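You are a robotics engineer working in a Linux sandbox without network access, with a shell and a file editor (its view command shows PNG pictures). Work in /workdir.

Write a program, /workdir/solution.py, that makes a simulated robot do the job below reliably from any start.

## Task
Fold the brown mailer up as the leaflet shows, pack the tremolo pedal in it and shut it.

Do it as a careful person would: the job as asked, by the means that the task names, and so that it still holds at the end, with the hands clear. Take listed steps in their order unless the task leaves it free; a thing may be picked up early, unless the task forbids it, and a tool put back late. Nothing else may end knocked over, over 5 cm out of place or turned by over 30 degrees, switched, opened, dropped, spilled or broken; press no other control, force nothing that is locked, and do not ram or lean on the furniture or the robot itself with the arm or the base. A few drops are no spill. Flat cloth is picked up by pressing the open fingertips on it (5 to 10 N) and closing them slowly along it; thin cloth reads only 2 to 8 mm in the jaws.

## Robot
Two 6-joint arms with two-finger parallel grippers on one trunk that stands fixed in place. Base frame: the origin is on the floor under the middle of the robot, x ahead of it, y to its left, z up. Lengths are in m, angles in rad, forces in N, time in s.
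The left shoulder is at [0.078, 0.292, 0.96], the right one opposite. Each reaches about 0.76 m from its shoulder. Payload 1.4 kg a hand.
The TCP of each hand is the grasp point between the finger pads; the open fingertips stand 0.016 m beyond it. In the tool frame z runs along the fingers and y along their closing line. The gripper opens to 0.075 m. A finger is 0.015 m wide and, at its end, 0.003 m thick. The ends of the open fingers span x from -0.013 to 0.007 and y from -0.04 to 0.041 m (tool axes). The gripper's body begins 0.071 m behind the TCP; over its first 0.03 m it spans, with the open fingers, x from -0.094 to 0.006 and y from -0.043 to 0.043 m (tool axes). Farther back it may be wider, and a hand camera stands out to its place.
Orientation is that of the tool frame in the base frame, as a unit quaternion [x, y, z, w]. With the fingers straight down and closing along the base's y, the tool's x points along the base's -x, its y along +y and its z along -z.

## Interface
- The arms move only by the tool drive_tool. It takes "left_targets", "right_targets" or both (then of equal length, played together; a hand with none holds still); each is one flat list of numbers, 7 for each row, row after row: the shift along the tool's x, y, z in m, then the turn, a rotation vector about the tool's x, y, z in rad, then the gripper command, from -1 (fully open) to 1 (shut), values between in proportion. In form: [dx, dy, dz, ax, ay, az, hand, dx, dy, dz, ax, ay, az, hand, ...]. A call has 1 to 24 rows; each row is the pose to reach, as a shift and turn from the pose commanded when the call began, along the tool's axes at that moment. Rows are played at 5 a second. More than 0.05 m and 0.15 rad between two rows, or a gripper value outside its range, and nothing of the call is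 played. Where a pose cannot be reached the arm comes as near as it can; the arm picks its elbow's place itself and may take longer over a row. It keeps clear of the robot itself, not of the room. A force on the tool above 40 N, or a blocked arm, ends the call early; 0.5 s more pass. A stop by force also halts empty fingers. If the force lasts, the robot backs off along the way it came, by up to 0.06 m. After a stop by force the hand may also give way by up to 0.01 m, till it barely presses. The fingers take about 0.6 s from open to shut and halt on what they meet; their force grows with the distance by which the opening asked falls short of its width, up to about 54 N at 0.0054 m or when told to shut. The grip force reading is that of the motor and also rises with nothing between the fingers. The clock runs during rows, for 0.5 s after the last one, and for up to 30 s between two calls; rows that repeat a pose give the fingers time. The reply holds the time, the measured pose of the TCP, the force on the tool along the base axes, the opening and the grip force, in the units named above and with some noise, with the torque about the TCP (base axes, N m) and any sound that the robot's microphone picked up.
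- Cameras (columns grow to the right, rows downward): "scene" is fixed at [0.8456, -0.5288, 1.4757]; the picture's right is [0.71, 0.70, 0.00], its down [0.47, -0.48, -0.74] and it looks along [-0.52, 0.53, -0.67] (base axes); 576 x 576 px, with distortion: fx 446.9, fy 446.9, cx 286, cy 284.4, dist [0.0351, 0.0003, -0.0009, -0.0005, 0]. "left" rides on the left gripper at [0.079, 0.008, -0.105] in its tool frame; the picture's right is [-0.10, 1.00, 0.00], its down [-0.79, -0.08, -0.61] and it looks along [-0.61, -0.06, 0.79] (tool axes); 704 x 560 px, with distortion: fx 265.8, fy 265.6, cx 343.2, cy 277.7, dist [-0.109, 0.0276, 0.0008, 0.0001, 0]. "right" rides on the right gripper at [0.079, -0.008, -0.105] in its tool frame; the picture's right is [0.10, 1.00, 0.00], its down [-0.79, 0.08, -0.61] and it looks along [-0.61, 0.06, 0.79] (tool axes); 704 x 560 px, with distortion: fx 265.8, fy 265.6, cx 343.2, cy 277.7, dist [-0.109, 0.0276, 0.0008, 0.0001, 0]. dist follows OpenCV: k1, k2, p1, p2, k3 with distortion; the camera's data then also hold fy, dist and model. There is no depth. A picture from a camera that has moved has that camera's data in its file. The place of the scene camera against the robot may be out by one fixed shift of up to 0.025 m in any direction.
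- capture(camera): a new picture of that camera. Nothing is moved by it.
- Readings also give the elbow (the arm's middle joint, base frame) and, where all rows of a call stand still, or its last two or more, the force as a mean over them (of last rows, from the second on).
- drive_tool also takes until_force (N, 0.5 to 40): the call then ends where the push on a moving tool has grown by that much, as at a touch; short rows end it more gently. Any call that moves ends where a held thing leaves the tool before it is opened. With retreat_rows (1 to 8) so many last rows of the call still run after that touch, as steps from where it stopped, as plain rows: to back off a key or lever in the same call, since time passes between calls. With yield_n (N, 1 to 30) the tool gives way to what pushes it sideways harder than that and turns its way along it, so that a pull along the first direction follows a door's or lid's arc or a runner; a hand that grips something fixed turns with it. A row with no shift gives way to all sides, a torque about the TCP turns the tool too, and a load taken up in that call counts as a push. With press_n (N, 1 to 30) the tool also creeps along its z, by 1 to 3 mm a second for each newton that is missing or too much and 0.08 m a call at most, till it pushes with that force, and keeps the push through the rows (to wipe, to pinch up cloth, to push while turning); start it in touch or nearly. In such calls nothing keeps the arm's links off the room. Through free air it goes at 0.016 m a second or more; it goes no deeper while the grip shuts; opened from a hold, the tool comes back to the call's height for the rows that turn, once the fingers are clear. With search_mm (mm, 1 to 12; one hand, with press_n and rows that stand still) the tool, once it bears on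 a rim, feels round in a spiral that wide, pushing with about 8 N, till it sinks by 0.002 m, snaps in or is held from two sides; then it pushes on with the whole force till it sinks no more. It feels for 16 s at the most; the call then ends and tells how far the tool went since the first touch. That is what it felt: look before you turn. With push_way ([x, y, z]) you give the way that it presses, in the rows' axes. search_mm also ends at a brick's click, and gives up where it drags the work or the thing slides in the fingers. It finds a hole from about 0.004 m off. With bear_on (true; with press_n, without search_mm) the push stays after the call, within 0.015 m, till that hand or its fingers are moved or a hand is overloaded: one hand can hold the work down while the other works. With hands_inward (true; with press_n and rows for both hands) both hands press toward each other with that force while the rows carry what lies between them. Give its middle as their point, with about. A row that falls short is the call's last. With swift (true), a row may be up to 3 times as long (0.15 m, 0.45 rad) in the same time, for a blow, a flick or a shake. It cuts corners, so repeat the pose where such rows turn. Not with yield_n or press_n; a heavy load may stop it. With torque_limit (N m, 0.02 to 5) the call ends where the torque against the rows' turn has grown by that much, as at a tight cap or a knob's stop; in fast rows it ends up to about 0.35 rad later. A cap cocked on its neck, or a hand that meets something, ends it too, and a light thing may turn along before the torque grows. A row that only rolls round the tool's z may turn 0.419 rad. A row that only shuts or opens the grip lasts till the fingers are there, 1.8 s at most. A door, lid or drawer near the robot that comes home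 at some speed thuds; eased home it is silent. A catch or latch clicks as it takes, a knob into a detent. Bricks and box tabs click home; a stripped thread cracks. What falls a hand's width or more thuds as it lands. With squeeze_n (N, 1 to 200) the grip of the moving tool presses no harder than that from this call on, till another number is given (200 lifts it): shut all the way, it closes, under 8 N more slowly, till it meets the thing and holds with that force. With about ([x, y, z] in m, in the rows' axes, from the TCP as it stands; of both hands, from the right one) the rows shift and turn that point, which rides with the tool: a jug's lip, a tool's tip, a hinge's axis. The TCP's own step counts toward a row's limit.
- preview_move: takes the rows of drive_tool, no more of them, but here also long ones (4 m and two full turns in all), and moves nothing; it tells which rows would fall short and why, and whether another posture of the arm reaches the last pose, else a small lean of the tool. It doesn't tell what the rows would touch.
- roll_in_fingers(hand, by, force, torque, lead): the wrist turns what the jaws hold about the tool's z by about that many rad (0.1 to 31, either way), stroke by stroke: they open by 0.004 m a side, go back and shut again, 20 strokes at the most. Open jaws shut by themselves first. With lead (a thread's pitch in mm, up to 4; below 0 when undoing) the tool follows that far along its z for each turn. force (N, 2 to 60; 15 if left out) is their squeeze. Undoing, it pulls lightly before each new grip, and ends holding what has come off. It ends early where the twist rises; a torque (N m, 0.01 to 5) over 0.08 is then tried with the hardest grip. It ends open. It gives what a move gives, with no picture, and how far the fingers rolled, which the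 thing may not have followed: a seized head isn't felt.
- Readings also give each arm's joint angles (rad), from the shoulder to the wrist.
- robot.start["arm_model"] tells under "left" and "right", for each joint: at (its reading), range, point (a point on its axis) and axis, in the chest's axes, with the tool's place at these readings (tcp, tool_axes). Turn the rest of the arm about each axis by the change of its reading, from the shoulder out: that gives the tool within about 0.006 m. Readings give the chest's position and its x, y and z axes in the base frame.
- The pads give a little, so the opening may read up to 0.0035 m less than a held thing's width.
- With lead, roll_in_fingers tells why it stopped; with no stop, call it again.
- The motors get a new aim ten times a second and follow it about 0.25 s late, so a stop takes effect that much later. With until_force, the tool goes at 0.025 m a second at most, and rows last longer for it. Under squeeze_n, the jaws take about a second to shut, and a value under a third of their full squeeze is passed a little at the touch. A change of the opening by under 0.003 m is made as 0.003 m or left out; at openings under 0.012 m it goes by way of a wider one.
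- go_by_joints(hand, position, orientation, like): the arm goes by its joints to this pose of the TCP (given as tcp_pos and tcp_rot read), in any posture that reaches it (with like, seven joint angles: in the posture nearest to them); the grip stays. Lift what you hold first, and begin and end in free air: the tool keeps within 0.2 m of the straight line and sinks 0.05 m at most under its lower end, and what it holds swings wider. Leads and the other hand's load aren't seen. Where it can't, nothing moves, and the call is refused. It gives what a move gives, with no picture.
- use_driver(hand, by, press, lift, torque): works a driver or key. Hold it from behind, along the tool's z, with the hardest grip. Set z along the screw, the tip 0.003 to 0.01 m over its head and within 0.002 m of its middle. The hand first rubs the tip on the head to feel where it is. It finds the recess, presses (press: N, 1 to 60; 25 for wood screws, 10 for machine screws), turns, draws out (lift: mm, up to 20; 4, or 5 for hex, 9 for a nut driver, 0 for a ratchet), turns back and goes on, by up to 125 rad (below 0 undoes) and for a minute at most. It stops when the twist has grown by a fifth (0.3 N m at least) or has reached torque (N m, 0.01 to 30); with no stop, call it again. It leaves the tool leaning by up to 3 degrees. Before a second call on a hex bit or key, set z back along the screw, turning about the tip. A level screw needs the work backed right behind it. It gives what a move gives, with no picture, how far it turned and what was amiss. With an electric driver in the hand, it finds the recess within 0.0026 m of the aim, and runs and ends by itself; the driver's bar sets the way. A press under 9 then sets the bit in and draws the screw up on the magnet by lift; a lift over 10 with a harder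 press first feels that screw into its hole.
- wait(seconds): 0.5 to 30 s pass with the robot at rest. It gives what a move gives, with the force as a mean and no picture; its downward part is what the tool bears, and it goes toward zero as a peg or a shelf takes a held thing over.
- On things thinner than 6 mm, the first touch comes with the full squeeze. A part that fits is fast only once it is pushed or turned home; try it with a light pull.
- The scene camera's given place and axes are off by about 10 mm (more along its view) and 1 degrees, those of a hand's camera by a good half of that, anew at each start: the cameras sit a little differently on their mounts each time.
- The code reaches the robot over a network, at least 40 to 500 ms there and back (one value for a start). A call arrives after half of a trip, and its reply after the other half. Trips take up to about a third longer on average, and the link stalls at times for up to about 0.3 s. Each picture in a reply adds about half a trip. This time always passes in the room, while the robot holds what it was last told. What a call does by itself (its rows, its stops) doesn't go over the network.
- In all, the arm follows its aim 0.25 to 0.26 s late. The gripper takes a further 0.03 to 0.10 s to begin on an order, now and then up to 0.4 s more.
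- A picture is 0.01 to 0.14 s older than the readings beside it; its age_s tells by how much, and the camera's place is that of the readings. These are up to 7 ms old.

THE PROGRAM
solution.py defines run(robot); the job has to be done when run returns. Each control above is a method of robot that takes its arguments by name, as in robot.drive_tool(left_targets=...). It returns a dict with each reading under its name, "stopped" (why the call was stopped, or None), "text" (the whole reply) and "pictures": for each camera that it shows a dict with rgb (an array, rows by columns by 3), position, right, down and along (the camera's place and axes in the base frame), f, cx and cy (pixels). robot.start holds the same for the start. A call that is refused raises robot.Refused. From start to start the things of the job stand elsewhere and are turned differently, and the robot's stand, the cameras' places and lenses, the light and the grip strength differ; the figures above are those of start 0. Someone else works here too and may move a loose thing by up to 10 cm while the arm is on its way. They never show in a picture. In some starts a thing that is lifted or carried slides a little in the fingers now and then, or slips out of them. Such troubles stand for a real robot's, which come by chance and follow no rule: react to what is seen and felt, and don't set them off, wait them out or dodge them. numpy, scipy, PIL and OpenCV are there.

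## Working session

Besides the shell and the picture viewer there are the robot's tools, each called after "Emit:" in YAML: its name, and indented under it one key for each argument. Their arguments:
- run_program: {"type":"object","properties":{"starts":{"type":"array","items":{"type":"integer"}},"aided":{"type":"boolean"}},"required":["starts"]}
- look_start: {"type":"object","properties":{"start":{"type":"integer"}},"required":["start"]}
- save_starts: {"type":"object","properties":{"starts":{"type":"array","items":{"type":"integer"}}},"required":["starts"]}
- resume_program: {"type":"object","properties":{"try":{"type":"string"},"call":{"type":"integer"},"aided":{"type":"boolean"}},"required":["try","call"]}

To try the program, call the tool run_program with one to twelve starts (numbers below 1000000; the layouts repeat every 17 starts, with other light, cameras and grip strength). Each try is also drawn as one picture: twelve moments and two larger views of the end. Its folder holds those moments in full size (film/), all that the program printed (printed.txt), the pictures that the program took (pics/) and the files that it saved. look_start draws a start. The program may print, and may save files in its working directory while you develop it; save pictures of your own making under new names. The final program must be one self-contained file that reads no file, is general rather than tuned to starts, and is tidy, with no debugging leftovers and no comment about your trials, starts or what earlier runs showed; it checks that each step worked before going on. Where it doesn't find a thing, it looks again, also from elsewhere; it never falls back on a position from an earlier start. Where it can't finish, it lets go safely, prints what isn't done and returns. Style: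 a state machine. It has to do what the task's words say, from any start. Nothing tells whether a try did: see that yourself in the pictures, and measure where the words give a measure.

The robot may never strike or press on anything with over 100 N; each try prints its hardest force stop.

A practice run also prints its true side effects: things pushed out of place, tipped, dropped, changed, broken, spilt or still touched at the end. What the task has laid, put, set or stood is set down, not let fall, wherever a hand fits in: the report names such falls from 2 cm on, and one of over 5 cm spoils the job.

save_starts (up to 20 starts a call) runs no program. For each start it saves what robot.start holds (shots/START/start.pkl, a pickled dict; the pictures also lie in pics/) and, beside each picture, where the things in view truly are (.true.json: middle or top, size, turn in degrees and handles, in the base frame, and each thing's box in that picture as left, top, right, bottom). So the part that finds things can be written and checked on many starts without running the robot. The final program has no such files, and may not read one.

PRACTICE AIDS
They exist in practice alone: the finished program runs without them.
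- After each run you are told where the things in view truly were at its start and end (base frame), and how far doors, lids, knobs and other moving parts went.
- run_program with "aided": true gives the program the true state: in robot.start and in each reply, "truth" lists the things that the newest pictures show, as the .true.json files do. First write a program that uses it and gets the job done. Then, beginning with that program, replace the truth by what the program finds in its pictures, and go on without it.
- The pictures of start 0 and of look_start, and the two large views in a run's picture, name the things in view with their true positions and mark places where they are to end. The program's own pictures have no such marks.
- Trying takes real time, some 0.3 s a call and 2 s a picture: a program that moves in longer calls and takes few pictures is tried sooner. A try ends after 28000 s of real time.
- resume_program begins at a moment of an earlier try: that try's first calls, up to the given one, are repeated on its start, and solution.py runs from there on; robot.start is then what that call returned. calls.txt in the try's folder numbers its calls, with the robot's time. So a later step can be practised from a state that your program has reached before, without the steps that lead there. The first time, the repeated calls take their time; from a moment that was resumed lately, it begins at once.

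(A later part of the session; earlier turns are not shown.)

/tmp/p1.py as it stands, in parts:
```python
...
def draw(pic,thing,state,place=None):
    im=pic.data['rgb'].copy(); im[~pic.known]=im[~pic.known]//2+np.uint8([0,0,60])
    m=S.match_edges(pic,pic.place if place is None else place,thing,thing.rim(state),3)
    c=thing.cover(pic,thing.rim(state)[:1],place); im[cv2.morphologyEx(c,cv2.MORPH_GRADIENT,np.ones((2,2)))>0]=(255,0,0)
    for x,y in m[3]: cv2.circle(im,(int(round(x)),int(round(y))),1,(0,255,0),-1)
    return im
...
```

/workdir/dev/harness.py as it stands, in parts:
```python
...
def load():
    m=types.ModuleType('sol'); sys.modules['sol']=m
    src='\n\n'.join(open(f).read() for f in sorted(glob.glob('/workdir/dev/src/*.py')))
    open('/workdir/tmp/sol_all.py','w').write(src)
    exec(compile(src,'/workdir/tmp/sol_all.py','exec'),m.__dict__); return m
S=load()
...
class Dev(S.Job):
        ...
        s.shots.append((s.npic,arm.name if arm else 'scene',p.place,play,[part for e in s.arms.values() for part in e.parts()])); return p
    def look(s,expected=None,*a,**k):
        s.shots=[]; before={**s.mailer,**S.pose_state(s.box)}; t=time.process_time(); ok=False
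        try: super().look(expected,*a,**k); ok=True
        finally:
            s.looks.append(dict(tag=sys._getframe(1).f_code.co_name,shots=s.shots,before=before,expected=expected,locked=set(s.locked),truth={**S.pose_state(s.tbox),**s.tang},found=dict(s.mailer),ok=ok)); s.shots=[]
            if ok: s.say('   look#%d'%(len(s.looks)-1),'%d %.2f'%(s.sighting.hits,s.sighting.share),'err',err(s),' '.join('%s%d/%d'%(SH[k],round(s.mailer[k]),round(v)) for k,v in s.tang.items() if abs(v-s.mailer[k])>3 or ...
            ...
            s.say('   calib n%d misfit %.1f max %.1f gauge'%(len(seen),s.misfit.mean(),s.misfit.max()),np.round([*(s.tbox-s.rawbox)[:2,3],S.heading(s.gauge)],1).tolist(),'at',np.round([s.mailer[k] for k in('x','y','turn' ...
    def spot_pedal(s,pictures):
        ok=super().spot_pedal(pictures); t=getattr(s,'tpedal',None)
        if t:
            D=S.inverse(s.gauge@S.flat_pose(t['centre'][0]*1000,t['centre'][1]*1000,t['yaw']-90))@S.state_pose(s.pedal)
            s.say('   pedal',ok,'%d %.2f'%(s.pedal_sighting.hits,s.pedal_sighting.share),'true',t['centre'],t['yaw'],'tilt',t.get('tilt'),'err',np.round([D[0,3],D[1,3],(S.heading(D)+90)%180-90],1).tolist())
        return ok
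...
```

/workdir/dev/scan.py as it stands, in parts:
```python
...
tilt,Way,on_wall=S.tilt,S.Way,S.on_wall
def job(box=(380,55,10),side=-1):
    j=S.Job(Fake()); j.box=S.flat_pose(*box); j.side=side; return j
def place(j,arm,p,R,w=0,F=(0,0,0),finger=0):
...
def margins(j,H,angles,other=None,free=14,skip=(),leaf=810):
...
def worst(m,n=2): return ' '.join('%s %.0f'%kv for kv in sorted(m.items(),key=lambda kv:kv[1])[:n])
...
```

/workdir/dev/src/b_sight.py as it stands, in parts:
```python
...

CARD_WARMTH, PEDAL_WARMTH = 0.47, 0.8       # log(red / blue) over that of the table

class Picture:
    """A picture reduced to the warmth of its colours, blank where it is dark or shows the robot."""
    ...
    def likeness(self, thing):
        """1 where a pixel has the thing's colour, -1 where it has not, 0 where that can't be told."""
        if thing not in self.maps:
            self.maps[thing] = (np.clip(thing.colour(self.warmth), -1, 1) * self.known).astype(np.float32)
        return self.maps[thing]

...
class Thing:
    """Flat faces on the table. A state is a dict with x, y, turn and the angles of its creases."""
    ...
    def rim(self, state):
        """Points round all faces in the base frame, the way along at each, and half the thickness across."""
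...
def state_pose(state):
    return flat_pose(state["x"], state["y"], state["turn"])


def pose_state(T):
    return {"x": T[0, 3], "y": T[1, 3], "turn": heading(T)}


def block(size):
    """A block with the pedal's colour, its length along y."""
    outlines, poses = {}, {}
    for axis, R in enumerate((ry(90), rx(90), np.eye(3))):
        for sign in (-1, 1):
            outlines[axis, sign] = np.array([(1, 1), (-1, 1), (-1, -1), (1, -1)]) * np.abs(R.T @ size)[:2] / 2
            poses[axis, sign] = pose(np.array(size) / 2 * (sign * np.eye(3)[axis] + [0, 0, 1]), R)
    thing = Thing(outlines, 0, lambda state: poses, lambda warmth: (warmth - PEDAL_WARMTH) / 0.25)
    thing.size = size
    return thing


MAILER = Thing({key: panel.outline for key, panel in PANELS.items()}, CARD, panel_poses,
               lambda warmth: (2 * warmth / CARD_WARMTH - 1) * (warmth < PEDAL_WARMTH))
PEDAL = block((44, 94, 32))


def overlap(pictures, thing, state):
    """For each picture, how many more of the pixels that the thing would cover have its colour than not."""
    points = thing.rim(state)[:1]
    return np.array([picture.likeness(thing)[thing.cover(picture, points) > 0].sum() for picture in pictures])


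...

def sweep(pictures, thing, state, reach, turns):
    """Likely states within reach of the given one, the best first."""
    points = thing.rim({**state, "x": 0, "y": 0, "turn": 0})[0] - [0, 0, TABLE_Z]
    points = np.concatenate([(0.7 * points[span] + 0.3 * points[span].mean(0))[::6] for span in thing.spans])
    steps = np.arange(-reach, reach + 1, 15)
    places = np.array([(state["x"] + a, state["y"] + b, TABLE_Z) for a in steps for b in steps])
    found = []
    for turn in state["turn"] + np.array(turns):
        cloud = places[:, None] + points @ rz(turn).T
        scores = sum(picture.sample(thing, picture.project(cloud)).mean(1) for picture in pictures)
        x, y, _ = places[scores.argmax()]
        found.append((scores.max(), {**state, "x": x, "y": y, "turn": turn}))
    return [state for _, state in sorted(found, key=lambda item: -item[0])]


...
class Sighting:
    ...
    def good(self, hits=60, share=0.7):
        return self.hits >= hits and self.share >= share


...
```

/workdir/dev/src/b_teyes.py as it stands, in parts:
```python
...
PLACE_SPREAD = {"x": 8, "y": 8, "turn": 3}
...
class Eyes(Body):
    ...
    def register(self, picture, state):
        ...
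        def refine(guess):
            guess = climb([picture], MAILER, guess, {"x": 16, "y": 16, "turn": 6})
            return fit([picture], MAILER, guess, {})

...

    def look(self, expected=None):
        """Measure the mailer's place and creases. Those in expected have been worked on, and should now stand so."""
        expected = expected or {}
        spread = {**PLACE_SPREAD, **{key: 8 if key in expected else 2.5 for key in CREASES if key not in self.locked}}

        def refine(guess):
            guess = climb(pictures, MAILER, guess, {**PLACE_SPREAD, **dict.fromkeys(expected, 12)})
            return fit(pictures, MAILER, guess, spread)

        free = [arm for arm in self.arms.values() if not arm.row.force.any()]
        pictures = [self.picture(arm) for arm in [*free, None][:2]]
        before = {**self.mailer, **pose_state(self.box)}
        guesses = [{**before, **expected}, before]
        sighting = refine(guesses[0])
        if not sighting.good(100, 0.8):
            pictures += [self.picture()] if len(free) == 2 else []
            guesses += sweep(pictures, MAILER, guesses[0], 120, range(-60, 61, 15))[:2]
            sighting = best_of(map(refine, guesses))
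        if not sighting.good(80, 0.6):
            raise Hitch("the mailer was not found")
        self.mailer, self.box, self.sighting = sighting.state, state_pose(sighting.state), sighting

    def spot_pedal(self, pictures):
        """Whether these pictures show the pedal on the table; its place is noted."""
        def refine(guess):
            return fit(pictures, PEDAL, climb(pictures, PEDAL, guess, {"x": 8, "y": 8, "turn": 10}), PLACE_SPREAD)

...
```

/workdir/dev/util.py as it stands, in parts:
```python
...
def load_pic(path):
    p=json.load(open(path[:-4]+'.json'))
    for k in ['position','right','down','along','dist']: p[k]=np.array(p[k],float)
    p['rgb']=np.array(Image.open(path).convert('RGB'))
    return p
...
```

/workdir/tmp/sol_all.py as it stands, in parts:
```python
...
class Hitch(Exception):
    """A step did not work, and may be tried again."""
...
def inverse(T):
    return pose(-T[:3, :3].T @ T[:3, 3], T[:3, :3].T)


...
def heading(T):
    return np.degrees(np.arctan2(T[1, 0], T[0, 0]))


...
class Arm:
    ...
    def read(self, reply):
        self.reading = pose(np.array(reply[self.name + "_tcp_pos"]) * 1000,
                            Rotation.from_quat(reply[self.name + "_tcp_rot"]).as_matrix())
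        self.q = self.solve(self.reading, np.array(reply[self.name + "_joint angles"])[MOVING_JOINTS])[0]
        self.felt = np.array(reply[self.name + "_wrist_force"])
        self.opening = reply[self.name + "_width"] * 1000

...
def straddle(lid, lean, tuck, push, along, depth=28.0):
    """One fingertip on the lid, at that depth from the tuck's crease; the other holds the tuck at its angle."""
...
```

```bash
cd /workdir; cut -c1-200 runs/079_start3/log.txt | awk '/== right wing/{exit} {print}' | grep -v "calibrate:" | head -230
```

```text
   calib n8 misfit 0.7 max 1.1 gauge [9.7, 5.5, 1.1] at [260.0, 152.0, 58.0] 6s
== survey call 15 t=41 
16 find_pedal: R[468,-150,129] F[0,0,-2] w75 
   pedal False 61 0.53 true [0.524, -0.054, 0.756] -23.0 tilt 0 err [51.7, 23.5, -68.1]
   pedal False 61 0.50 true [0.524, -0.054, 0.756] -23.0 tilt 0 err [51.7, 23.5, -68.1]
19 find_pedal: R[398,-230,150] F[1,0,0] w75 
   pedal False 53 0.58 true [0.524, -0.054, 0.756] -23.0 tilt 0 err [51.7, 23.5, -68.1]
   pedal True 113 0.69 true [0.524, -0.054, 0.756] -23.0 tilt 0 err [2.1, 2.3, -0.3]
   grasp -112 (32, 0)
22 take_pedal: R[0,-42,88] F[2,-1,0] w72 
   pedal True 132 0.87 true [0.524, -0.054, 0.756] -23.0 tilt 0 err [-0.2, 8.6, -0.1]
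24 take_pedal: R[0,-26,63] F[2,-1,2] w72 
25 take_pedal: R[0,-2,20] F[2,-1,0] w72 
26 take_pedal: g50 R[-1,-2,20] F[2,-2,0] w44 
27 carry: g50 R[-2,0,34] F[-2,2,-2] w44 
28 carry: g50 R[2,-1,38] F[0,-3,-2] w44 
29 carry: g50 R[1,-4,20] F[-1,1,6] w44 
30 put_pedal: R[2,-39,85] F[0,2,-1] w68 
31 find_pedal: R[469,-151,127] F[-2,0,-2] w75 
   pedal False 72 0.53 true [0.595, -0.188, 0.756] 10.0 tilt 0 err [0.9, 9.0, 0.9]
   pedal False 135 0.58 true [0.595, -0.188, 0.756] 10.0 tilt 0 err [0.9, 9.0, 0.9]
34 find_pedal: R[401,-229,150] F[0,0,0] w75 
   pedal True 144 0.86 true [0.595, -0.188, 0.756] 10.0 tilt 0 err [2.9, 4.8, 0.1]
== clear pedal call 36 t=88 
37 place_blan: R[-249,-321,117] F[-1,0,2] w75 
   look#0 238 0.98 err [-0.2, -0.2, 0.1]  1.1s
40 slide_blan: R[413,91,75] F[-1,-1,-1] w0 L[294,301,72] F[1,0,0] w0 
41 slide_blan: R[409,90,2] F[-2,-1,14] w0 L[293,301,2] F[0,0,2] w0 
43 slide_blan: R[439,-88,2] F[2,3,2] w0 L[500,148,3] F[-4,4,9] w0 box[-11,-118,-30,0,1] 
44 slide_blan: R[440,-93,70] F[0,0,-1] w0 L[524,136,69] F[-1,0,-1] w0 box[-10,-123,-31,0,1] 
45 rest: R[0,-174,116] F[1,0,0] w0 L[-2,172,114] F[0,0,1] w0 box[-22,24,17,0,1] 
46 place_blan: R[0,-174,116] F[-2,0,0] w0 box[-22,24,17,0,1] 
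   look#1 554 0.99 err [-1.2, -2.0, -0.1]  1.7s
49 slide_blan: R[457,-52,74] F[-1,-1,0] w0 L[310,232,73] F[2,-1,-1] w0 box[1,2,0,0,1] 
50 slide_blan: R[455,-52,1] F[-1,-1,4] w0 L[309,230,2] F[0,0,2] w0 box[1,2,0,0,1] 
51 slide_blan: R[449,-79,1] F[3,2,8] w0 L[366,225,2] F[-3,1,3] w0 box[11,-13,-8,0,1] 
52 slide_blan: R[440,-92,70] F[0,1,0] w0 L[386,221,71] F[0,-1,0] w0 box[10,-16,-10,0,1] 
53 rest: R[0,-175,114] F[2,0,0] w0 L[-1,174,114] F[0,0,0] w0 box[-8,9,7,0,1] 
54 place_blan: R[1,-175,114] F[0,0,0] w0 box[-8,9,7,0,1] 
   look#2 543 1.00 err [-0.4, -2.0, 0.0]  1.2s
57 slide_blan: R[451,-81,73] F[0,0,1] w0 L[354,225,73] F[0,0,0] w0 box[0,2,0,0,1] 
58 slide_blan: R[449,-80,1] F[0,-1,4] w0 L[354,224,2] F[0,0,7] w0 box[0,2,0,0,1] 
59 slide_blan: R[448,-86,1] F[3,3,5] w0 L[366,224,2] F[-2,1,4] w0 box[3,0,-1,0,1] 
60 slide_blan: R[439,-93,72] F[-1,0,-1] w0 L[384,220,71] F[0,0,-1] w0 box[5,-1,-2,0,1] 
61 rest: R[0,-175,114] F[0,0,0] w0 L[-1,172,115] F[1,0,0] w0 box[-4,6,5,0,1] 
62 place_blan: R[0,-175,114] F[1,-1,0] w0 box[-4,6,5,0,1] 
   look#3 534 1.00 err [-0.8, -1.4, -0.3]  1.4s
65 slide_blan: R[449,-83,73] F[-2,0,0] w0 L[366,224,73] F[0,1,0] w0 
66 slide_blan: R[447,-83,1] F[2,0,6] w0 L[365,223,2] F[0,0,7] w0 
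67 slide_blan: R[447,-87,1] F[3,3,6] w0 L[367,224,2] F[-2,0,8] w0 
68 slide_blan: R[441,-93,70] F[0,-1,-1] w0 L[385,219,71] F[1,-1,-1] w0 
69 rest: R[0,-175,114] F[3,1,0] w0 L[-1,174,114] F[1,0,-1] w0 box[-4,5,4,0,1] 
!!!! HITCH place blank the blank would not slide into place
70 recover: L[-1,-174,114] F[1,0,0] w0 box[-4,5,4,0,1] 
71 recover: R[0,-175,115] F[1,0,0] w0 box[-4,5,4,0,1] 
72 rest: R[0,-175,115] F[1,0,0] w0 L[-1,174,114] F[0,0,-1] w0 box[-4,5,4,0,1] 
   look#4 538 1.00 err [0.3, -1.3, -0.4]  1.3s
== recovered call 75 t=180 
76 place_blan: R[-9,-179,114] F[2,0,-1] w0 
   look#5 533 0.99 err [0.4, -1.4, -0.3]  1.4s
79 slide_blan: R[447,-84,74] F[-1,-1,0] w0 L[370,225,74] F[0,1,0] w0 
80 slide_blan: R[445,-86,1] F[-1,-1,3] w0 L[369,223,2] F[1,-1,4] w0 
81 slide_blan: R[445,-88,1] F[2,2,6] w0 L[370,224,2] F[-4,0,7] w0 
82 slide_blan: R[440,-93,70] F[0,0,-1] w0 L[384,221,72] F[0,1,0] w0 
83 rest: R[-2,-175,113] F[1,1,0] w0 L[-2,173,115] F[0,0,0] w0 box[-3,5,3,0,1] 
84 place_blan: R[-4,-175,114] F[2,2,0] w0 box[-3,5,3,0,1] 
   look#6 534 1.00 err [-0.1, -1.9, 0.1]  1.3s
87 slide_blan: R[445,-87,74] F[1,1,0] w0 L[372,224,73] F[1,0,-1] w0 box[0,2,0,0,1] 
88 slide_blan: R[445,-88,1] F[0,1,6] w0 L[371,222,2] F[-1,0,5] w0 box[0,2,0,0,1] 
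89 slide_blan: R[445,-89,1] F[2,1,5] w0 L[372,223,2] F[-2,0,5] w0 box[0,2,0,0,1] 
90 slide_blan: R[442,-92,72] F[0,0,0] w0 L[385,220,71] F[0,0,-1] w0 
91 rest: R[1,-174,115] F[2,1,0] w0 L[0,172,114] F[0,0,0] w0 box[-3,4,3,0,1] 
92 place_blan: R[1,-174,115] F[2,0,-1] w0 box[-3,4,3,0,1] 
   look#7 532 0.99 err [0.2, -1.2, -0.1]  1.2s
== place blank call 95 t=222 
   calib n19 misfit 1.4 max 2.4 gauge [12.1, 5.5, 0.8] at [382.0, 61.0, 13.0] 16s
== measure call 125 t=285 
127 press: R[74,16,-12] F[5,-2,21] w0 
128 get_under: L[133,-124,7] F[-1,0,1] w40 
129 get_under: L[133,-122,-1] F[-1,-1,9] w40 
130 get_under: L[138,-114,9] F[-1,-2,0] w40 lw11
132 lift_wing: L[121,-160,60] F[1,0,-1] w40 lw23
133 let_go: R[48,63,86] F[1,-1,-2] w0 
   look#8 291 0.98 err [0.9, -0.3, -0.1] lw23/23 1.2s
== open way call 136 t=321 lw23
138 press: R[-32,50,-10] F[1,-1,22] w0 
139 raise_back: L[120,-139,25] F[0,0,1] w0 
140 raise_back: L[122,-64,42] F[2,-4,-2] w0 box[4,-3,-4,0,0] L4 B32 lw33
141 raise_back: L[7,-54,55] F[3,0,5] w0 box[4,-4,-4,0,0] L-2 B135 lw23 rw-3
142 raise_back: R[-42,83,-2] F[0,0,11] w0 box[-1,-3,0,0,0] L1
143 raise_back: L[-7,-55,35] F[3,-3,13] w0 box[-1,-3,0,0,0] L4 B146 lbe-25 rw-5 rbe-25
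145 raise_back: L[7,-190,128] F[-1,-1,-3] w0 box[-7,1,4,0,0] L0 B89 lbe-21 rw-1 rbe-21
146 raise_back: R[-29,106,61] F[0,0,-2] w0 box[-7,1,4,0,0] 
147 rest: L[-4,-175,113] F[1,0,0] w0 R[0,175,116] F[-1,0,0] w0 box[-7,1,4,0,0] 
   look#9 585 0.96 err [-1.0, -0.9, -0.5] B89/89 lbe-21/-21 rbe-19/-21 1.4s
== back wall call 150 t=372 B89 lw23 lbe-21 rbe-21
151 lift_front: R[-112,-39,68] F[-1,-1,1] w36 L[7,14,178] F[-1,1,0] w0 
152 lift_front: L[109,16,171] F[0,1,0] w0 box[3,1,0,8,7] B78
153 lift_front: R[-85,-40,32] F[-1,1,1] w12 box[11,1,2,4,4] 
154 lift_front: L[-8,129,178] F[1,-1,0] w0 box[11,1,2,0,0] 
155 lift_front: R[-101,-52,13] F[0,-1,-1] w0 box[11,1,2,0,0] 
!!!! HITCH start front wall the front wall was missed
156 recover: L[-9,-174,180] F[1,0,0] w0 box[11,1,2,0,0] 
157 recover: R[-113,-174,116] F[-1,1,-1] w0 box[11,1,2,0,0] 
158 rest: R[0,-175,115] F[-1,0,0] w0 L[0,175,115] F[0,0,0] w0 box[11,1,2,0,0] 
   look#10 467 0.88 err [-0.5, -0.8, -0.3] B80/76 T3/0 1.1s
== recovered call 161 t=406 B76 lw23 lbe-20 rbe-20
162 lift_front: R[-109,-38,67] F[0,0,0] w36 L[39,15,181] F[-1,1,0] w0 
163 lift_front: L[138,15,157] F[-1,1,0] w0 box[4,1,0,17,17] 
   !! stopped in row 8 (right hand): the held thing left the tool; the commanded pose is now the measured one
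165 lift_front: g4 R[-83,-41,34] F[-1,0,0] w11 box[5,1,0,13,12] B74 lbe-16 rbe-14 F5
166 lift_front: L[-7,130,181] F[1,-1,0] w0 box[5,-1,0,13,12] 
167 lift_front: g22 R[-86,-44,29] F[-2,0,4] w4 box[-4,-4,-1,0,0] F42
168 lift_front: g50 R[-35,-42,42] F[-1,-1,8] w2 box[5,1,0,0,0] F101
169 lift_front: g50 R[-65,-41,40] F[2,1,1] w2 box[4,1,0,0,1] F61
170 lift_front: R[-70,-120,101] F[0,1,0] w36 box[-9,0,1,0,0] F50
171 rest: R[0,-176,115] F[-2,-1,1] w36 L[-1,177,113] F[-1,0,0] w0 box[-9,0,1,0,0] 
   look#11 515 0.94 err [-1.5, -0.8, -0.4] T4/0 F51/50 1.1s
== start front wall call 174 t=452 B76 lw23 lbe-16 rbe-16 F50
175 raise_fron: L[-1,71,99] F[1,0,0] w0 B77
176 press: L[18,46,-1] F[-2,1,25] w0 
177 raise_fron: R[-103,-74,91] F[0,0,1] w0 
178 raise_fron: R[-92,-39,22] F[0,-1,1] w0 L[19,44,0] F[-1,-1,25] w0 
179 raise_fron: R[-20,-41,41] F[-2,1,4] w0 F128
180 raise_fron: L[23,42,3] F[0,1,14] w0 
181 raise_fron: R[-6,-41,25] F[-8,-5,17] w0 box[6,1,2,0,0] F148 lfe-28 rfe-28
183 raise_fron: R[-85,-58,80] F[0,1,-1] w0 box[6,1,2,0,0] F89 lfe-21 rfe-21
184 raise_fron: L[23,42,3] F[-2,1,14] w0 box[6,1,2,0,0] 
185 let_go: L[5,60,86] F[0,0,-1] w0 box[6,1,2,0,0] 
186 front_wall: R[-29,-165,110] F[0,0,0] w0 L[-29,150,107] F[-1,0,0] w0 box[6,1,2,0,0] 
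   look#12 434 0.97 err [-0.6, -0.4, -0.5] T4/0 F89/89 lfe-19/-21 rfe-19/-21 1.3s
== front wall call 189 t=497 B77 lw23 lbe-16 rbe-16 F89 lfe-21 rfe-21
190 hold_front: L[-48,84,107] F[1,1,-1] w44 
191 hold_front: L[-47,34,36] F[1,0,2] w44 
192 hold_front: g50 L[-50,39,31] F[-1,2,23] w2 
   look#13 344 0.98 err [-0.8, -0.9, -0.1]  0.7s
195 fold_ear: R[-76,-140,57] F[2,0,0] w0 
196 fold_ear: R[-17,-79,16] F[-1,-1,0] w0 rfe113
197 fold_ear: R[-2,-151,60] F[-1,0,-1] w0 rfe58
198 fold_ear: R[76,-139,32] F[-1,-1,0] w0 
199 fold_ear: R[15,-75,17] F[-1,-2,1] w0 B87 rbe105
200 fold_ear: R[3,-152,58] F[1,-1,-1] w0 rbe53
201 set_ears: R[0,-140,40] F[2,0,-1] w44 
203 set_ears: R[6,-66,11] F[1,-8,4] w74 B67 rbe171 rfe163
204 set_ears: R[-1,-170,86] F[1,0,0] w40 rbe98 rfe94
   look#14 271 0.98 err [0.5, -0.8, -0.4] B68/69 rbe90/98 rfe89/94 1.2s
== right ears call 207 t=548 B69 lw23 lbe-16 rbe98 F90 lfe-21 rfe94
208 get_under: R[-13,-209,8] F[-1,0,0] w40 
209 get_under: R[-13,-209,-2] F[-2,1,5] w40 
210 get_under: R[-13,-199,11] F[0,-2,0] w40 ro6 rt3
211 raise_side: R[-13,-190,6] F[0,-2,-1] w40 ri3
212 raise_side: g50 R[-12,-173,24] F[0,4,0] w2 box[1,2,1,0,0] ro9 rt10 ri11
213 raise_side: g50 R[-15,-145,41] F[0,-6,1] w2 box[1,2,1,2,2] ro7 F92 rt64 ri8
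214 raise_side: g50 R[-16,-135,32] F[1,1,1] w2 ro0 rt77 ri37
215 raise_side: g50 R[-16,-103,85] F[-2,-1,-2] w2 ro62 rt31 ri13
216 raise_side: R[-13,-187,109] F[2,0,0] w30 B69 ro28 rt38
   look#15 370 0.96 err [-0.5, -0.9, -0.1] rbe90/98 ro28/28 rt41/38 rfe89/94 ri11/15 1.0s
== right side up call 219 t=581 B69 lw23 lbe-16 rbe98 ro28 F90 rt38 lfe-21 rfe94 ri15
220 square_bac: R[142,-49,154] F[2,-1,0] w0 
221 square_bac: R[43,-53,160] F[-1,0,0] w0 B93
222 square_bac: R[-1,-213,109] F[1,0,0] w0 B90
   look#16 411 0.94 err [0.0, -1.1, -0.1] B89/90 rbe90/98 rfe90/94 ri11/15 0.7s
226 roll_side: R[-2,-149,33] F[-1,0,-2] w0 ro41
228 roll_side: R[1,-50,23] F[0,0,3] w33 ro90 rt99 ri49
229 roll_side: g19 R[2,-80,22] F[-2,0,8] w9 rbe90 rt69 rfe90 ri111
   !! heard: click
230 roll_side: g20 R[0,-81,18] F[-6,-1,25] w9 rt81 ri100
231 roll_side: g20 R[-4,-86,9] F[-7,-1,28] w9 rt90 ri90
232 roll_side: g21 R[2,-81,17] F[-8,-2,16] w9 
233 roll_side: R[-18,-172,110] F[1,1,-1] w26 
   look#17 249 1.00 err [-1.2, -0.6, 0.2] ro90/90 rt85/91 ri95/88 1.0s
== right side locked call 236 t=625 B88 lw23 lbe-16 rbe90 ro90 F90 rt91 lfe-20 rfe90 ri88
237 drag_box: g50 L[-46,34,35] F[-2,1,2] w2 
238 drag_box: g50 L[-47,35,36] F[0,1,3] w2 box[1,3,1,0,1] 
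239 release_fr: L[-46,35,37] F[0,1,2] w22 box[1,2,1,0,0] 
240 let_go: L[-47,77,96] F[0,0,0] w22 box[1,2,1,0,0] 
241 release_fr: L[-31,167,111] F[-2,0,1] w22 box[1,2,1,0,0] 
242 change_han: R[-21,-170,115] F[-2,0,-1] w26 box[1,2,1,0,0] 
   look#18 289 0.94 err [-0.4, -2.5, -0.5] rt85/91 ri95/88 0.9s
== change hands call 245 t=642 B89 lw22 lbe-16 rbe90 ro90 F90 rt91 lfe-20 rfe90 ri88
246 hold_front: R[-49,87,111] F[1,-1,0] w44 box[0,2,1,0,0] 
247 hold_front: R[-46,34,36] F[-1,0,1] w44 box[0,2,1,0,0] 
248 hold_front: g50 R[-49,39,29] F[-2,5,24] w2 box[2,3,1,0,1] 
   look#19 304 0.89 err [-1.2, -1.8, -0.6] T3/0 rt85/91 ri95/88 0.7s
251 flatten_wi: L[-5,-150,108] F[1,0,0] w0 box[1,2,1,0,1] 
252 flatten_wi: L[2,-161,98] F[1,0,0] w0 box[1,2,0,0,1] lw-3
   look#20 393 0.94 err [0.2, 0.0, 0.4] lw-13/-3 rt85/91 ri95/88 0.7s
255 fold_ear: L[-77,-139,61] F[1,0,-1] w0 
256 fold_ear: L[-19,-79,16] F[-1,-2,2] w0 lfe113
257 fold_ear: L[-3,-152,59] F[-1,1,-1] w0 lfe58
258 fold_ear: L[66,-140,32] F[-2,0,1] w0 
259 fold_ear: L[14,-75,17] F[0,0,-1] w0 lbe104
260 fold_ear: L[4,-150,58] F[-1,1,0] w0 lbe53
261 set_ears: L[1,-139,41] F[1,0,-1] w44 
263 set_ears: L[4,-72,11] F[0,-15,12] w73 L-7 B81 lw-8 lbe169 F88 lfe163
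264 set_ears: L[-1,-171,88] F[0,0,-1] w39 L-1 B88 lw-3 lfe94
   look#21 270 0.90 err [0.1, -0.1, 0.5] B89/88 lw-14/-3 lbe89/169 rt85/88 lfe90/94 ri95/91 0.8s
== left ears call 267 t=707 B88 lw-3 lbe169 rbe89 ro90 F90 rt88 lfe94 rfe89 ri91
268 get_under: L[-11,-212,7] F[1,1,1] w39 lbe97
269 get_under: L[-11,-211,-1] F[2,0,11] w39 
270 get_under: L[-14,-197,11] F[-1,-2,0] w40 lo6 lt3 li3
271 raise_side: L[-13,-189,8] F[0,-1,0] w40 
272 raise_side: g50 L[-11,-174,22] F[1,2,0] w2 lt10 li12
273 raise_side: g50 L[-13,-147,41] F[-1,-7,0] w2 box[0,0,0,1,2] lt64 li8
274 raise_side: g50 L[-15,-136,34] F[1,1,3] w2 box[0,1,1,1,2] lo0 F91 lt74 li40
275 raise_side: g51 L[-14,-104,87] F[-1,-1,-3] w2 lo62 lt31 li13
276 raise_side: L[-13,-184,110] F[1,1,-1] w30 lo28 lt38 li16
   look#22 338 0.87 err [-1.6, -1.1, -0.2] lw-11/-3 lbe89/97 lo29/28 rt85/88 lfe90/94 ri95/91 lt37/38 li14/16 1.1s
== left side up call 279 t=739 B89 lw-3 lbe97 rbe89 lo28 ro90 F91 rt88 lfe94 rfe89 ri91 lt38 li16
281 roll_side: L[-3,-149,35] F[-1,0,-1] w0 box[2,1,-1,1,1] lo42
283 roll_side: L[1,-52,23] F[0,0,3] w33 box[2,1,-1,0,0] lo90 lt99 li50
284 roll_side: g8 L[1,-82,20] F[-1,0,6] w9 box[2,1,-1,0,0] lbe90 lfe90 lt70 li110
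   !! heard: click
285 roll_side: g12 L[0,-82,16] F[-2,-1,19] w9 box[2,1,-1,0,0] lt80 li100
286 roll_side: g13 L[-1,-83,9] F[0,-2,20] w9 box[2,1,-1,0,0] 
287 roll_side: g13 L[2,-80,11] F[1,-2,5] w9 box[2,1,-1,0,0] lt83 li97
288 roll_side: L[-20,-169,110] F[1,1,0] w26 box[2,1,-1,0,1] 
   look#23 239 0.89 err [0.8, -1.2, 0.7] lw-11/-3 lo89/90 rt85/88 ri95/91 lt85/83 li95/97 1.0s
== left side locked call 291 t=770 B89 lw-3 lbe89 rbe89 lo90 ro90 F90 rt88 lfe89 rfe89 ri91 lt83 li97
292 release_fr: R[-49,35,36] F[-2,1,0] w22 
293 let_go: R[-52,80,93] F[0,-1,-1] w22 
294 release_fr: R[-29,166,109] F[-1,1,0] w22 
295 rest: L[-1,-175,116] F[-1,0,-1] w26 R[0,173,116] F[-1,1,0] w22 
   look#24 415 0.92 err [0.5, -1.7, 0.4] rt85/88 ri95/91 0.8s
== free box call 298 t=784 B89 lw-3 lbe89 rbe89 lo90 ro90 F90 rt88 lfe89 rfe89 ri91 lt83 li97
299 find_pedal: R[468,-148,131] F[-2,0,0] w75 box[-1,2,0,0,0] 
   pedal False 66 0.55 true [0.595, -0.188, 0.756] 10.0 tilt 0 err [-0.5, 6.1, 0.4]
   pedal False 129 0.55 true [0.595, -0.188, 0.756] 10.0 tilt 0 err [-0.5, 6.1, 0.4]
302 find_pedal: R[400,-227,148] F[1,-1,0] w75 box[-1,2,0,0,0] 
   pedal True 152 0.84 true [0.595, -0.188, 0.756] 10.0 tilt 0 err [2.8, 2.9, 0.9]
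```

```bash
cd /workdir; cat > /tmp/s2.py <<'E'
import sys; sys.path.insert(0,'/workdir/dev')
from scan import *
j=job((420,20,0)); A0={'front':90,'back':90}
for s in (1,-1): A0.update({('outer',s):90,('top',s):88,('inner',s):92,('front ear',s):90,('back ear',s):90,('wing',s):90})
others=[]
for L,lean,T in ((20,12,130),(45,25,125),(66,26,113)):
    w=S.straddle(L,lean,T,3,3); others.append(({**A0,'lid':L,'tuck':T},place(j,j.work,w.p,w.R,w.width,w.force,-1)))
for p in ((-52,25,35),(-52,45,35)):
  out=[]
  for c in itertools.product((-45,-55,-62),(0,),(-90,-60,-30),(20,30,45,60)):
    H=place(j,j.hold,p,tilt(*c),0); m={}
    for a,o in others:
        for k,v in margins(j,H,a,o).items(): m[k]=min(m.get(k,99),v)
    out.append((min(m.values()),c,m))
  out.sort(key=lambda x:-x[0]); print(p)
  for v,c,m in out[:8]: print('  ',c,worst(m,4))
E
time python3 /tmp/s2.py; grep -n -A8 "== free box again" runs/079_start0/log.txt | cut -c1-200; grep -n "fold_wing" runs/079_start*/log.txt | cut -c1-170
```

```text
(-52, 25, 35)
   (-62, 0, -60, 60) f10~F 3 hands 4 cmdhands 5 table 7
   (-62, 0, -30, 60) f-10~F 3 f11~lo 6 f11~lt 8 f11~li 8
   (-45, 0, -30, 20) f10~F -2 f-11~T -2 f11~lw -2 f11~L -2
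   (-45, 0, -30, 30) f10~F -2 f-11~T -2 f11~lw -2 f11~L -2
   (-45, 0, -30, 45) f10~F -2 f-11~T -2 f-11~lw -2 f-11~L -2
   (-45, 0, -30, 60) f10~F -2 f-11~T -2 f-11~L -2 f-11~lw 2
   (-55, 0, -60, 30) f10~F -2 f11~T -2 f11~L -2 f10~T -2
   (-55, 0, -60, 45) f10~F -2 f11~L -2 f11~T -2 hands -0
(-52, 45, 35)
   (-62, 0, -60, 60) f10~F 3 table 7 f11~lo 15 f11~L 15
   (-62, 0, -30, 60) f-10~F 3 f11~lo 8 j4 9 f11~lt 11
   (-45, 0, -60, 20) f10~F -2 f11~T -2 f11~lw -2 f11~L -2
   (-45, 0, -60, 30) f10~F -2 f11~T -2 f11~lw -2 f11~L -2
   (-45, 0, -60, 45) f10~F -2 f11~L -2 f11~T -2 f11~lw -2
   (-45, 0, -60, 60) f10~F -2 f11~L -2 f11~T -1 f11~lw 5
   (-45, 0, -30, 20) f10~F -2 f-11~T -2 f11~lw -2 f11~lt -2
   (-45, 0, -30, 30) f10~F -2 f-11~lw -2 f-11~L -2 f-11~T -2
260:== free box again call 313 t=828 lo90 lt92 lfe89 li87 lbe89 F90 B89 lw91 rfe89 ro90 rbe89 rt86 ri93
261-314 hold_front: L[-46,86,110] F[2,0,0] w26 
262-315 hold_front: L[-46,32,44] F[0,-1,1] w26 
263-316 hold_front: g54 L[-49,35,39] F[-1,2,20] w3 box[2,1,0,0,0] 
264-   look#26 314 0.95 err [1.6, -1.3, 0.5] lt85/92 li95/87 0.5s
265-319 fold_wing: R[66,-100,109] F[0,0,1] w0 box[-2,1,0,0,1] 
266-320 fold_wing: R[38,-68,110] F[-1,-11,3] w0 box[0,4,3,0,1] L10 rw91
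267-321 fold_wing: R[-10,-169,118] F[1,1,0] w0 box[-3,3,1,0,0] L2 rw50
268-   look#27 320 0.92 err [0.9, -1.7, 0.0] lt85/92 li95/87 L5/2 rw90/50 0.8s
runs/079_start0/log.txt:250:301 fold_wing: L[65,-99,107] F[1,0,0] w0 
runs/079_start0/log.txt:251:302 fold_wing: L[20,-48,110] F[0,0,1] w0 lw136
runs/079_start0/log.txt:252:303 fold_wing: L[-9,-171,118] F[-2,0,1] w0 lw91
runs/079_start0/log.txt:265:319 fold_wing: R[66,-100,109] F[0,0,1] w0 box[-2,1,0,0,1] 
runs/079_start0/log.txt:266:320 fold_wing: R[38,-68,110] F[-1,-11,3] w0 box[0,4,3,0,1] L10 rw91
runs/079_start0/log.txt:267:321 fold_wing: R[-10,-169,118] F[1,1,0] w0 box[-3,3,1,0,0] L2 rw50
runs/079_start3/log.txt:262:323 fold_wing: L[67,-100,109] F[0,0,0] w0 
runs/079_start3/log.txt:263:324 fold_wing: L[20,-48,111] F[-1,-1,0] w0 lw134
runs/079_start3/log.txt:264:325 fold_wing: L[-9,-172,120] F[-1,1,-1] w0 lw90
runs/079_start3/log.txt:277:341 fold_wing: R[68,-101,110] F[0,0,0] w0 
runs/079_start3/log.txt:278:342 fold_wing: R[20,-47,112] F[0,-1,0] w0 rw136
runs/079_start3/log.txt:279:343 fold_wing: R[-8,-171,120] F[-2,0,0] w0 rw90
runs/079_start6/log.txt:247:303 fold_wing: L[66,-100,106] F[1,-1,-1] w0 
runs/079_start6/log.txt:248:304 fold_wing: L[19,-47,111] F[0,-1,0] w0 lw136
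runs/079_start6/log.txt:249:305 fold_wing: L[-9,-169,119] F[0,1,0] w0 lw90
runs/079_start6/log.txt:262:321 fold_wing: R[64,-104,105] F[0,0,1] w0 
runs/079_start6/log.txt:263:322 fold_wing: R[17,-51,106] F[0,-1,1] w0 rw129
runs/079_start6/log.txt:264:323 fold_wing: R[-12,-174,117] F[0,-1,0] w0 rw90
real	0m9.657s
user	0m9.098s
sys	0m0.592s
```

```bash
cd /workdir; cp -r dev/src dev/src_old2; python3 - <<'E'
import re
p='/workdir/dev/src/b_sight.py'; s=open(p).read()
s=s.replace("CARD_WARMTH, PEDAL_WARMTH = 0.47, 0.8 ","CARD_WARMTH, PEDAL_WARMTH = 0.47, 0.75 ")
s=s.replace("PEDAL = block((44, 94, 32))","PEDAL = block((42, 92, 31))")
s=s.replace("""    thing = Thing(outlines, 0, lambda state: poses, lambda warmth: (warmth - PEDAL_WARMTH) / 0.25)
    thing.size = size
    return thing
""","""    return Thing(outlines, 0, lambda state: poses, lambda warmth: (warmth - PEDAL_WARMTH) / 0.25)
""")
a=s.index("def overlap("); b=s.index("def sweep(")
s=s[:a]+'''def merit_of(pictures, thing, sample):
    """A measure of how much of the thing's colour a state covers, less what else it covers; at most about 1 a picture."""
    def covers(state):
        points = thing.rim(state)[:1]
        return [thing.cover(picture, points) > 0 for picture in pictures]

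    areas = [500.0 + cover.sum() for cover in covers(sample)]
    return lambda state: sum(picture.likeness(thing)[cover].sum() / area
                             for picture, cover, area in zip(pictures, covers(state), areas))


def climb(merit, state, spread):
    """Change the state, by steps that begin as large as spread, till its merit grows no more."""
    best = merit(state)
    for scale in (1, 1, 0.5, 0.5, 0.25):
        for key, step in spread.items():
            for sign in (1, -1):
                for _ in range(3):
                    trial = {**state, key: state[key] + sign * scale * step}
                    score = merit(trial)
                    if score < best + 2e-4:
                        break
                    state, best = trial, score
    return state


'''+s[b:]
open(p,'w').write(s)

p='/workdir/dev/src/b_teyes.py'; s=open(p).read()
s=s.replace('''            guess = climb([picture], MAILER, guess, {"x": 16, "y": 16, "turn": 6})
''','''            guess = climb(merit_of([picture], MAILER, guess), guess, {"x": 16, "y": 16, "turn": 6})
''')
a=s.index("    def look("); b=s.index("    def spot_pedal(")
s=s[:a]+'''    def look(self, expected=None):
        """Measure the mailer's place and creases. Those in expected have been worked on, and should now stand so."""
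        expected = expected or {}
        before = {**self.mailer, **pose_state(self.box)}
        guesses = [{**before, **{key: before[key] + part * (angle - before[key]) for key, angle in expected.items()}}
                   for part in ((1, 0.5, 0) if expected else (1,))]

        def measure(guesses):
            merit = merit_of(pictures, MAILER, guesses[0])
            states = [climb(merit, guess, {**PLACE_SPREAD, **dict.fromkeys(expected, 12)}) for guess in guesses]
            state = max(states, key=lambda state: merit(state) + 0.004 * (state is states[0]))
            return fit(pictures, MAILER, state, {**PLACE_SPREAD, **{key: 8 if key in expected else 2.5
                                                                    for key in CREASES if key not in self.locked}})

        free = [arm for arm in self.arms.values() if not arm.row.force.any()]
        pictures = [self.picture(arm) for arm in [*free, None][:2]]
        sighting = measure(guesses)
        if not sighting.good(100, 0.8):
            pictures += [self.picture()] if len(free) == 2 else []
            sighting = measure(guesses + [state for guess in guesses
                                          for state in sweep(pictures, MAILER, guess, 135, range(-90, 91, 15))[:2]])
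        if not sighting.good(80, 0.6):
            raise Hitch("the mailer was not found")
        self.mailer, self.box = sighting.state, state_pose(sighting.state)

'''+s[b:]
open(p,'w').write(s)
E
cat > /tmp/l1.py <<'E'
import sys; sys.path.insert(0,'/workdir/dev'); sys.path.insert(0,'/tmp')
from harness import *
from util import load_pic
def pics_of(run,L):
    files=sorted(glob.glob('/workdir/runs/%s/pics/*.png'%run),key=lambda s:int(os.path.basename(s).split('_')[0]))
    return [S.Picture(load_pic(files[n-1+OFF]),place,play,parts) for n,name,place,play,parts in L['shots']],[os.path.basename(files[n-1+OFF]) for n,*_ in L['shots']],[x[1] for x in L['shots']]
OFF=0
class J(S.Eyes):
    def __init__(s,pics,L):
        s.pics=list(pics); s.mailer=dict(L['before']); s.box=S.state_pose(s.mailer); s.locked=L['locked']
        n=sum(x[1]!='scene' for x in L['shots'][:2])
        s.arms={k:types.SimpleNamespace(row=types.SimpleNamespace(force=np.array([k>=n]))) for k in (0,1)}
    def picture(s,*a): return s.pics.pop(0) if len(s.pics)>1 else s.pics[0]
_fit=S.fit; last=[None]
def fit(*a): last[0]=_fit(*a); return last[0]
S.fit=fit
def redo(run,i,L):
    pics,f,n=pics_of(run,L); assert all(a.split('_')[1][:-4]==b for a,b in zip(f,n)),(f,n)
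    j=J(pics,L); t=time.process_time()
    try: j.look(L['expected']); ok=1
    except S.Hitch: ok=0
    T={**dict.fromkeys(S.CREASES,0),**L['truth']}; D=S.inverse(S.state_pose(T))@S.state_pose(j.mailer)
    print(run[4:],i,L['tag'][:9],'' if ok else 'FAIL',last[0].hits,'%.2f'%last[0].share,np.round([D[0,3],D[1,3],S.heading(D)]).astype(int).tolist(),' '.join('%s%d/%d'%(SH[k],round(j.mailer[k]),round(T[k])) for k in (L['expected'] or {})),'%.1fs'%(time.process_time()-t))
    return j,pics
if __name__=='__main__':
    for run in sys.argv[1:]:
        for i,L in enumerate(pickle.load(open('/workdir/runs/%s/looks.pkl'%run,'rb'))):
            if L['expected']: redo(run,i,L)
E
ls runs/079_start0/pics | head -5; python3 /tmp/l1.py 079_start0 079_start6 079_start3
```

```text
000_left.json
000_left.png
000_right.json
000_right.png
000_scene.jsonTraceback (most recent call last):
  File "/tmp/l1.py", line 28, in <module>
    if L['expected']: redo(run,i,L)
                      ~~~~^^^^^^^^^
  File "/tmp/l1.py", line 18, in redo
    pics,f,n=pics_of(run,L); assert all(a.split('_')[1][:-4]==b for a,b in zip(f,n)),(f,n)
                                    ~~~^^^^^^^^^^^^^^^^^^^^^^^^^^^^^^^^^^^^^^^^^^^^^
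AssertionError: (['110_right.png', '112_left.png'], ['left', 'right'])
```

```bash
cd /workdir; sed -i 's/^OFF=0/OFF=3/' /tmp/l1.py; python3 /tmp/l1.py 079_start0 079_start6 079_start3 2>&1 | tail -70
```

```text
start0 4 open_way  304 0.97 [2, 0, 0] lw21/22 1.0s
start0 5 back_wall  458 0.93 [1, -1, 0] B88/87 lbe-14/-14 rbe-14/-14 1.2s
start0 7 start_fro  442 0.95 [1, 0, 0] F51/51 0.9s
start0 8 front_wal  366 0.93 [0, 0, 0] F89/89 lfe-19/-20 rfe-19/-20 1.1s
start0 10 ears  282 0.91 [0, -2, 0] rfe90/95 rbe90/99 B67/67 1.0s
start0 11 side_up  364 0.92 [1, 1, 1] ro30/30 rt44/44 ri7/8 1.1s
start0 12 side_lock  437 0.98 [1, 0, 0] B86/88 0.9s
start0 13 side_lock  380 0.97 [2, -1, 0] ro90/90 rt56/93 ri60/87 F90/90 B88/88 rfe85/90 rbe90/90 2.1s
start0 16 ears  409 0.99 [0, 1, 0] lw-4/-4 1.2s
start0 17 ears  299 0.96 [0, -1, 0] lfe89/95 lbe89/97 B89/88 1.4s
start0 18 side_up  358 0.94 [-1, -1, 0] lo31/31 lt29/43 li21/8 1.3s
start0 19 side_lock  293 0.89 [0, -2, 0] lo88/90 lt85/93 li95/87 F90/90 B89/89 lfe90/90 lbe89/90 1.3s
start0 24 wing  293 0.98 [0, 1, 0] lw95/91 0.7s
start0 27 wing  324 0.92 [-1, -3, 2] rw-1/50 0.7s
start0 28 lid FAIL 84 0.26 [-105, 23, 82] L5/7 T1/132 4.7s
start6 6 open_way  305 0.98 [1, 1, 0] lw20/20 0.9s
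start6 7 back_wall  480 0.95 [0, 1, 0] B87/87 lbe-14/-15 rbe-15/-15 1.1s
start6 8 start_fro  461 0.91 [-1, 0, 0] F49/48 0.9s
start6 9 front_wal  394 0.91 [0, 0, 0] F88/87 lfe-13/-14 rfe-13/-14 1.1s
start6 11 ears  213 0.93 [1, 0, 0] rfe90/92 rbe90/94 B67/67 1.0s
start6 12 side_up  315 0.89 [-1, 1, 0] ro26/26 rt40/34 ri15/22 1.0s
start6 13 side_lock  312 0.76 [-1, 0, 0] B87/88 3.3s
start6 14 side_lock  165 0.87 [-1, 1, 0] ro89/90 rt85/83 ri95/96 F93/90 B87/88 rfe90/89 rbe90/89 1.3s
start6 17 ears  310 0.88 [0, 0, 0] lw-4/-4 0.8s
start6 20 ears  220 0.86 [1, 0, -1] lfe90/95 lbe93/170 B89/88 1.0s
start6 21 side_up  293 0.90 [0, 1, -1] lo28/28 lt42/42 li9/10 1.0s
start6 22 side_lock  162 0.77 [0, 5, -1] lo101/90 lt85/80 li95/100 F90/91 B89/89 lfe90/90 lbe84/90 5.4s
start6 26 wing  152 0.83 [0, 1, 0] lw90/90 0.7s
start6 29 wing  220 0.87 [0, 0, -1] rw90/90 0.7s
start6 30 lid  244 0.86 [2, 1, 0] L12/10 T10/124 4.5s
start3 8 open_way  291 0.98 [1, 0, 0] lw23/23 0.9s
start3 9 back_wall  585 0.96 [-1, -1, -1] B89/89 lbe-21/-21 rbe-20/-21 1.2s
start3 11 start_fro  515 0.94 [-1, -1, 0] F51/50 0.9s
start3 12 front_wal  431 0.97 [-1, 0, -1] F89/89 lfe-19/-21 rfe-19/-21 1.2s
start3 14 ears  271 0.98 [0, -1, 0] rfe89/94 rbe90/98 B68/69 1.1s
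start3 15 side_up  374 0.96 [0, -1, 0] ro29/28 rt33/38 ri19/15 1.0s
start3 16 side_lock  403 0.94 [0, -1, 0] B89/90 0.8s
start3 17 side_lock  246 1.00 [-1, -1, 0] ro90/90 rt85/91 ri95/88 F94/90 B87/88 rfe90/90 rbe90/90 1.4s
start3 20 ears  393 0.94 [0, 0, 0] lw-13/-3 0.9s
start3 21 ears  267 0.91 [0, 2, 0] lfe89/94 lbe89/169 B89/88 0.9s
start3 22 side_up  337 0.88 [-2, -1, 0] lo29/28 lt36/38 li14/16 1.0s
start3 23 side_lock  239 0.89 [1, -1, 1] lo89/90 lt85/83 li95/97 F90/90 B89/89 lfe90/89 lbe90/89 1.3s
start3 27 wing  210 0.89 [0, 2, 0] lw91/90 0.7s
start3 30 wing  186 0.83 [0, -4, 0] rw0/90 0.7s
start3 31 lid  465 0.90 [-1, -3, 0] L96/91 T81/89 0.8s
```

```bash
cd /workdir; cat > /tmp/l2.py <<'E'
import sys; sys.path.insert(0,'/tmp')
from l1 import *
from p1 import draw
from PIL import Image
import cv2
rows=[]
for a in sys.argv[1:]:
    run,i=a.split(':'); L=pickle.load(open('/workdir/runs/%s/looks.pkl'%run,'rb'))[int(i)]
    j,pics=redo(run,int(i),L); g=last[0]
    ims=[cv2.resize(draw(p,S.MAILER,g.state,pl),(560,448)) for p,pl in zip(pics,g.places)]
    rows.append(np.hstack((ims+[ims[0]*0]*2)[:max(2,int(os.environ.get('N',2)))]))
Image.fromarray(np.vstack(rows)).save('/workdir/tmp/a.png')
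E
python3 /tmp/l2.py 079_start3:30 079_start0:27
```

```text
start3 30 wing  186 0.83 [0, -4, 0] rw0/90 0.7s
start0 27 wing  324 0.92 [-1, -3, 2] rw-1/50 0.7s
```

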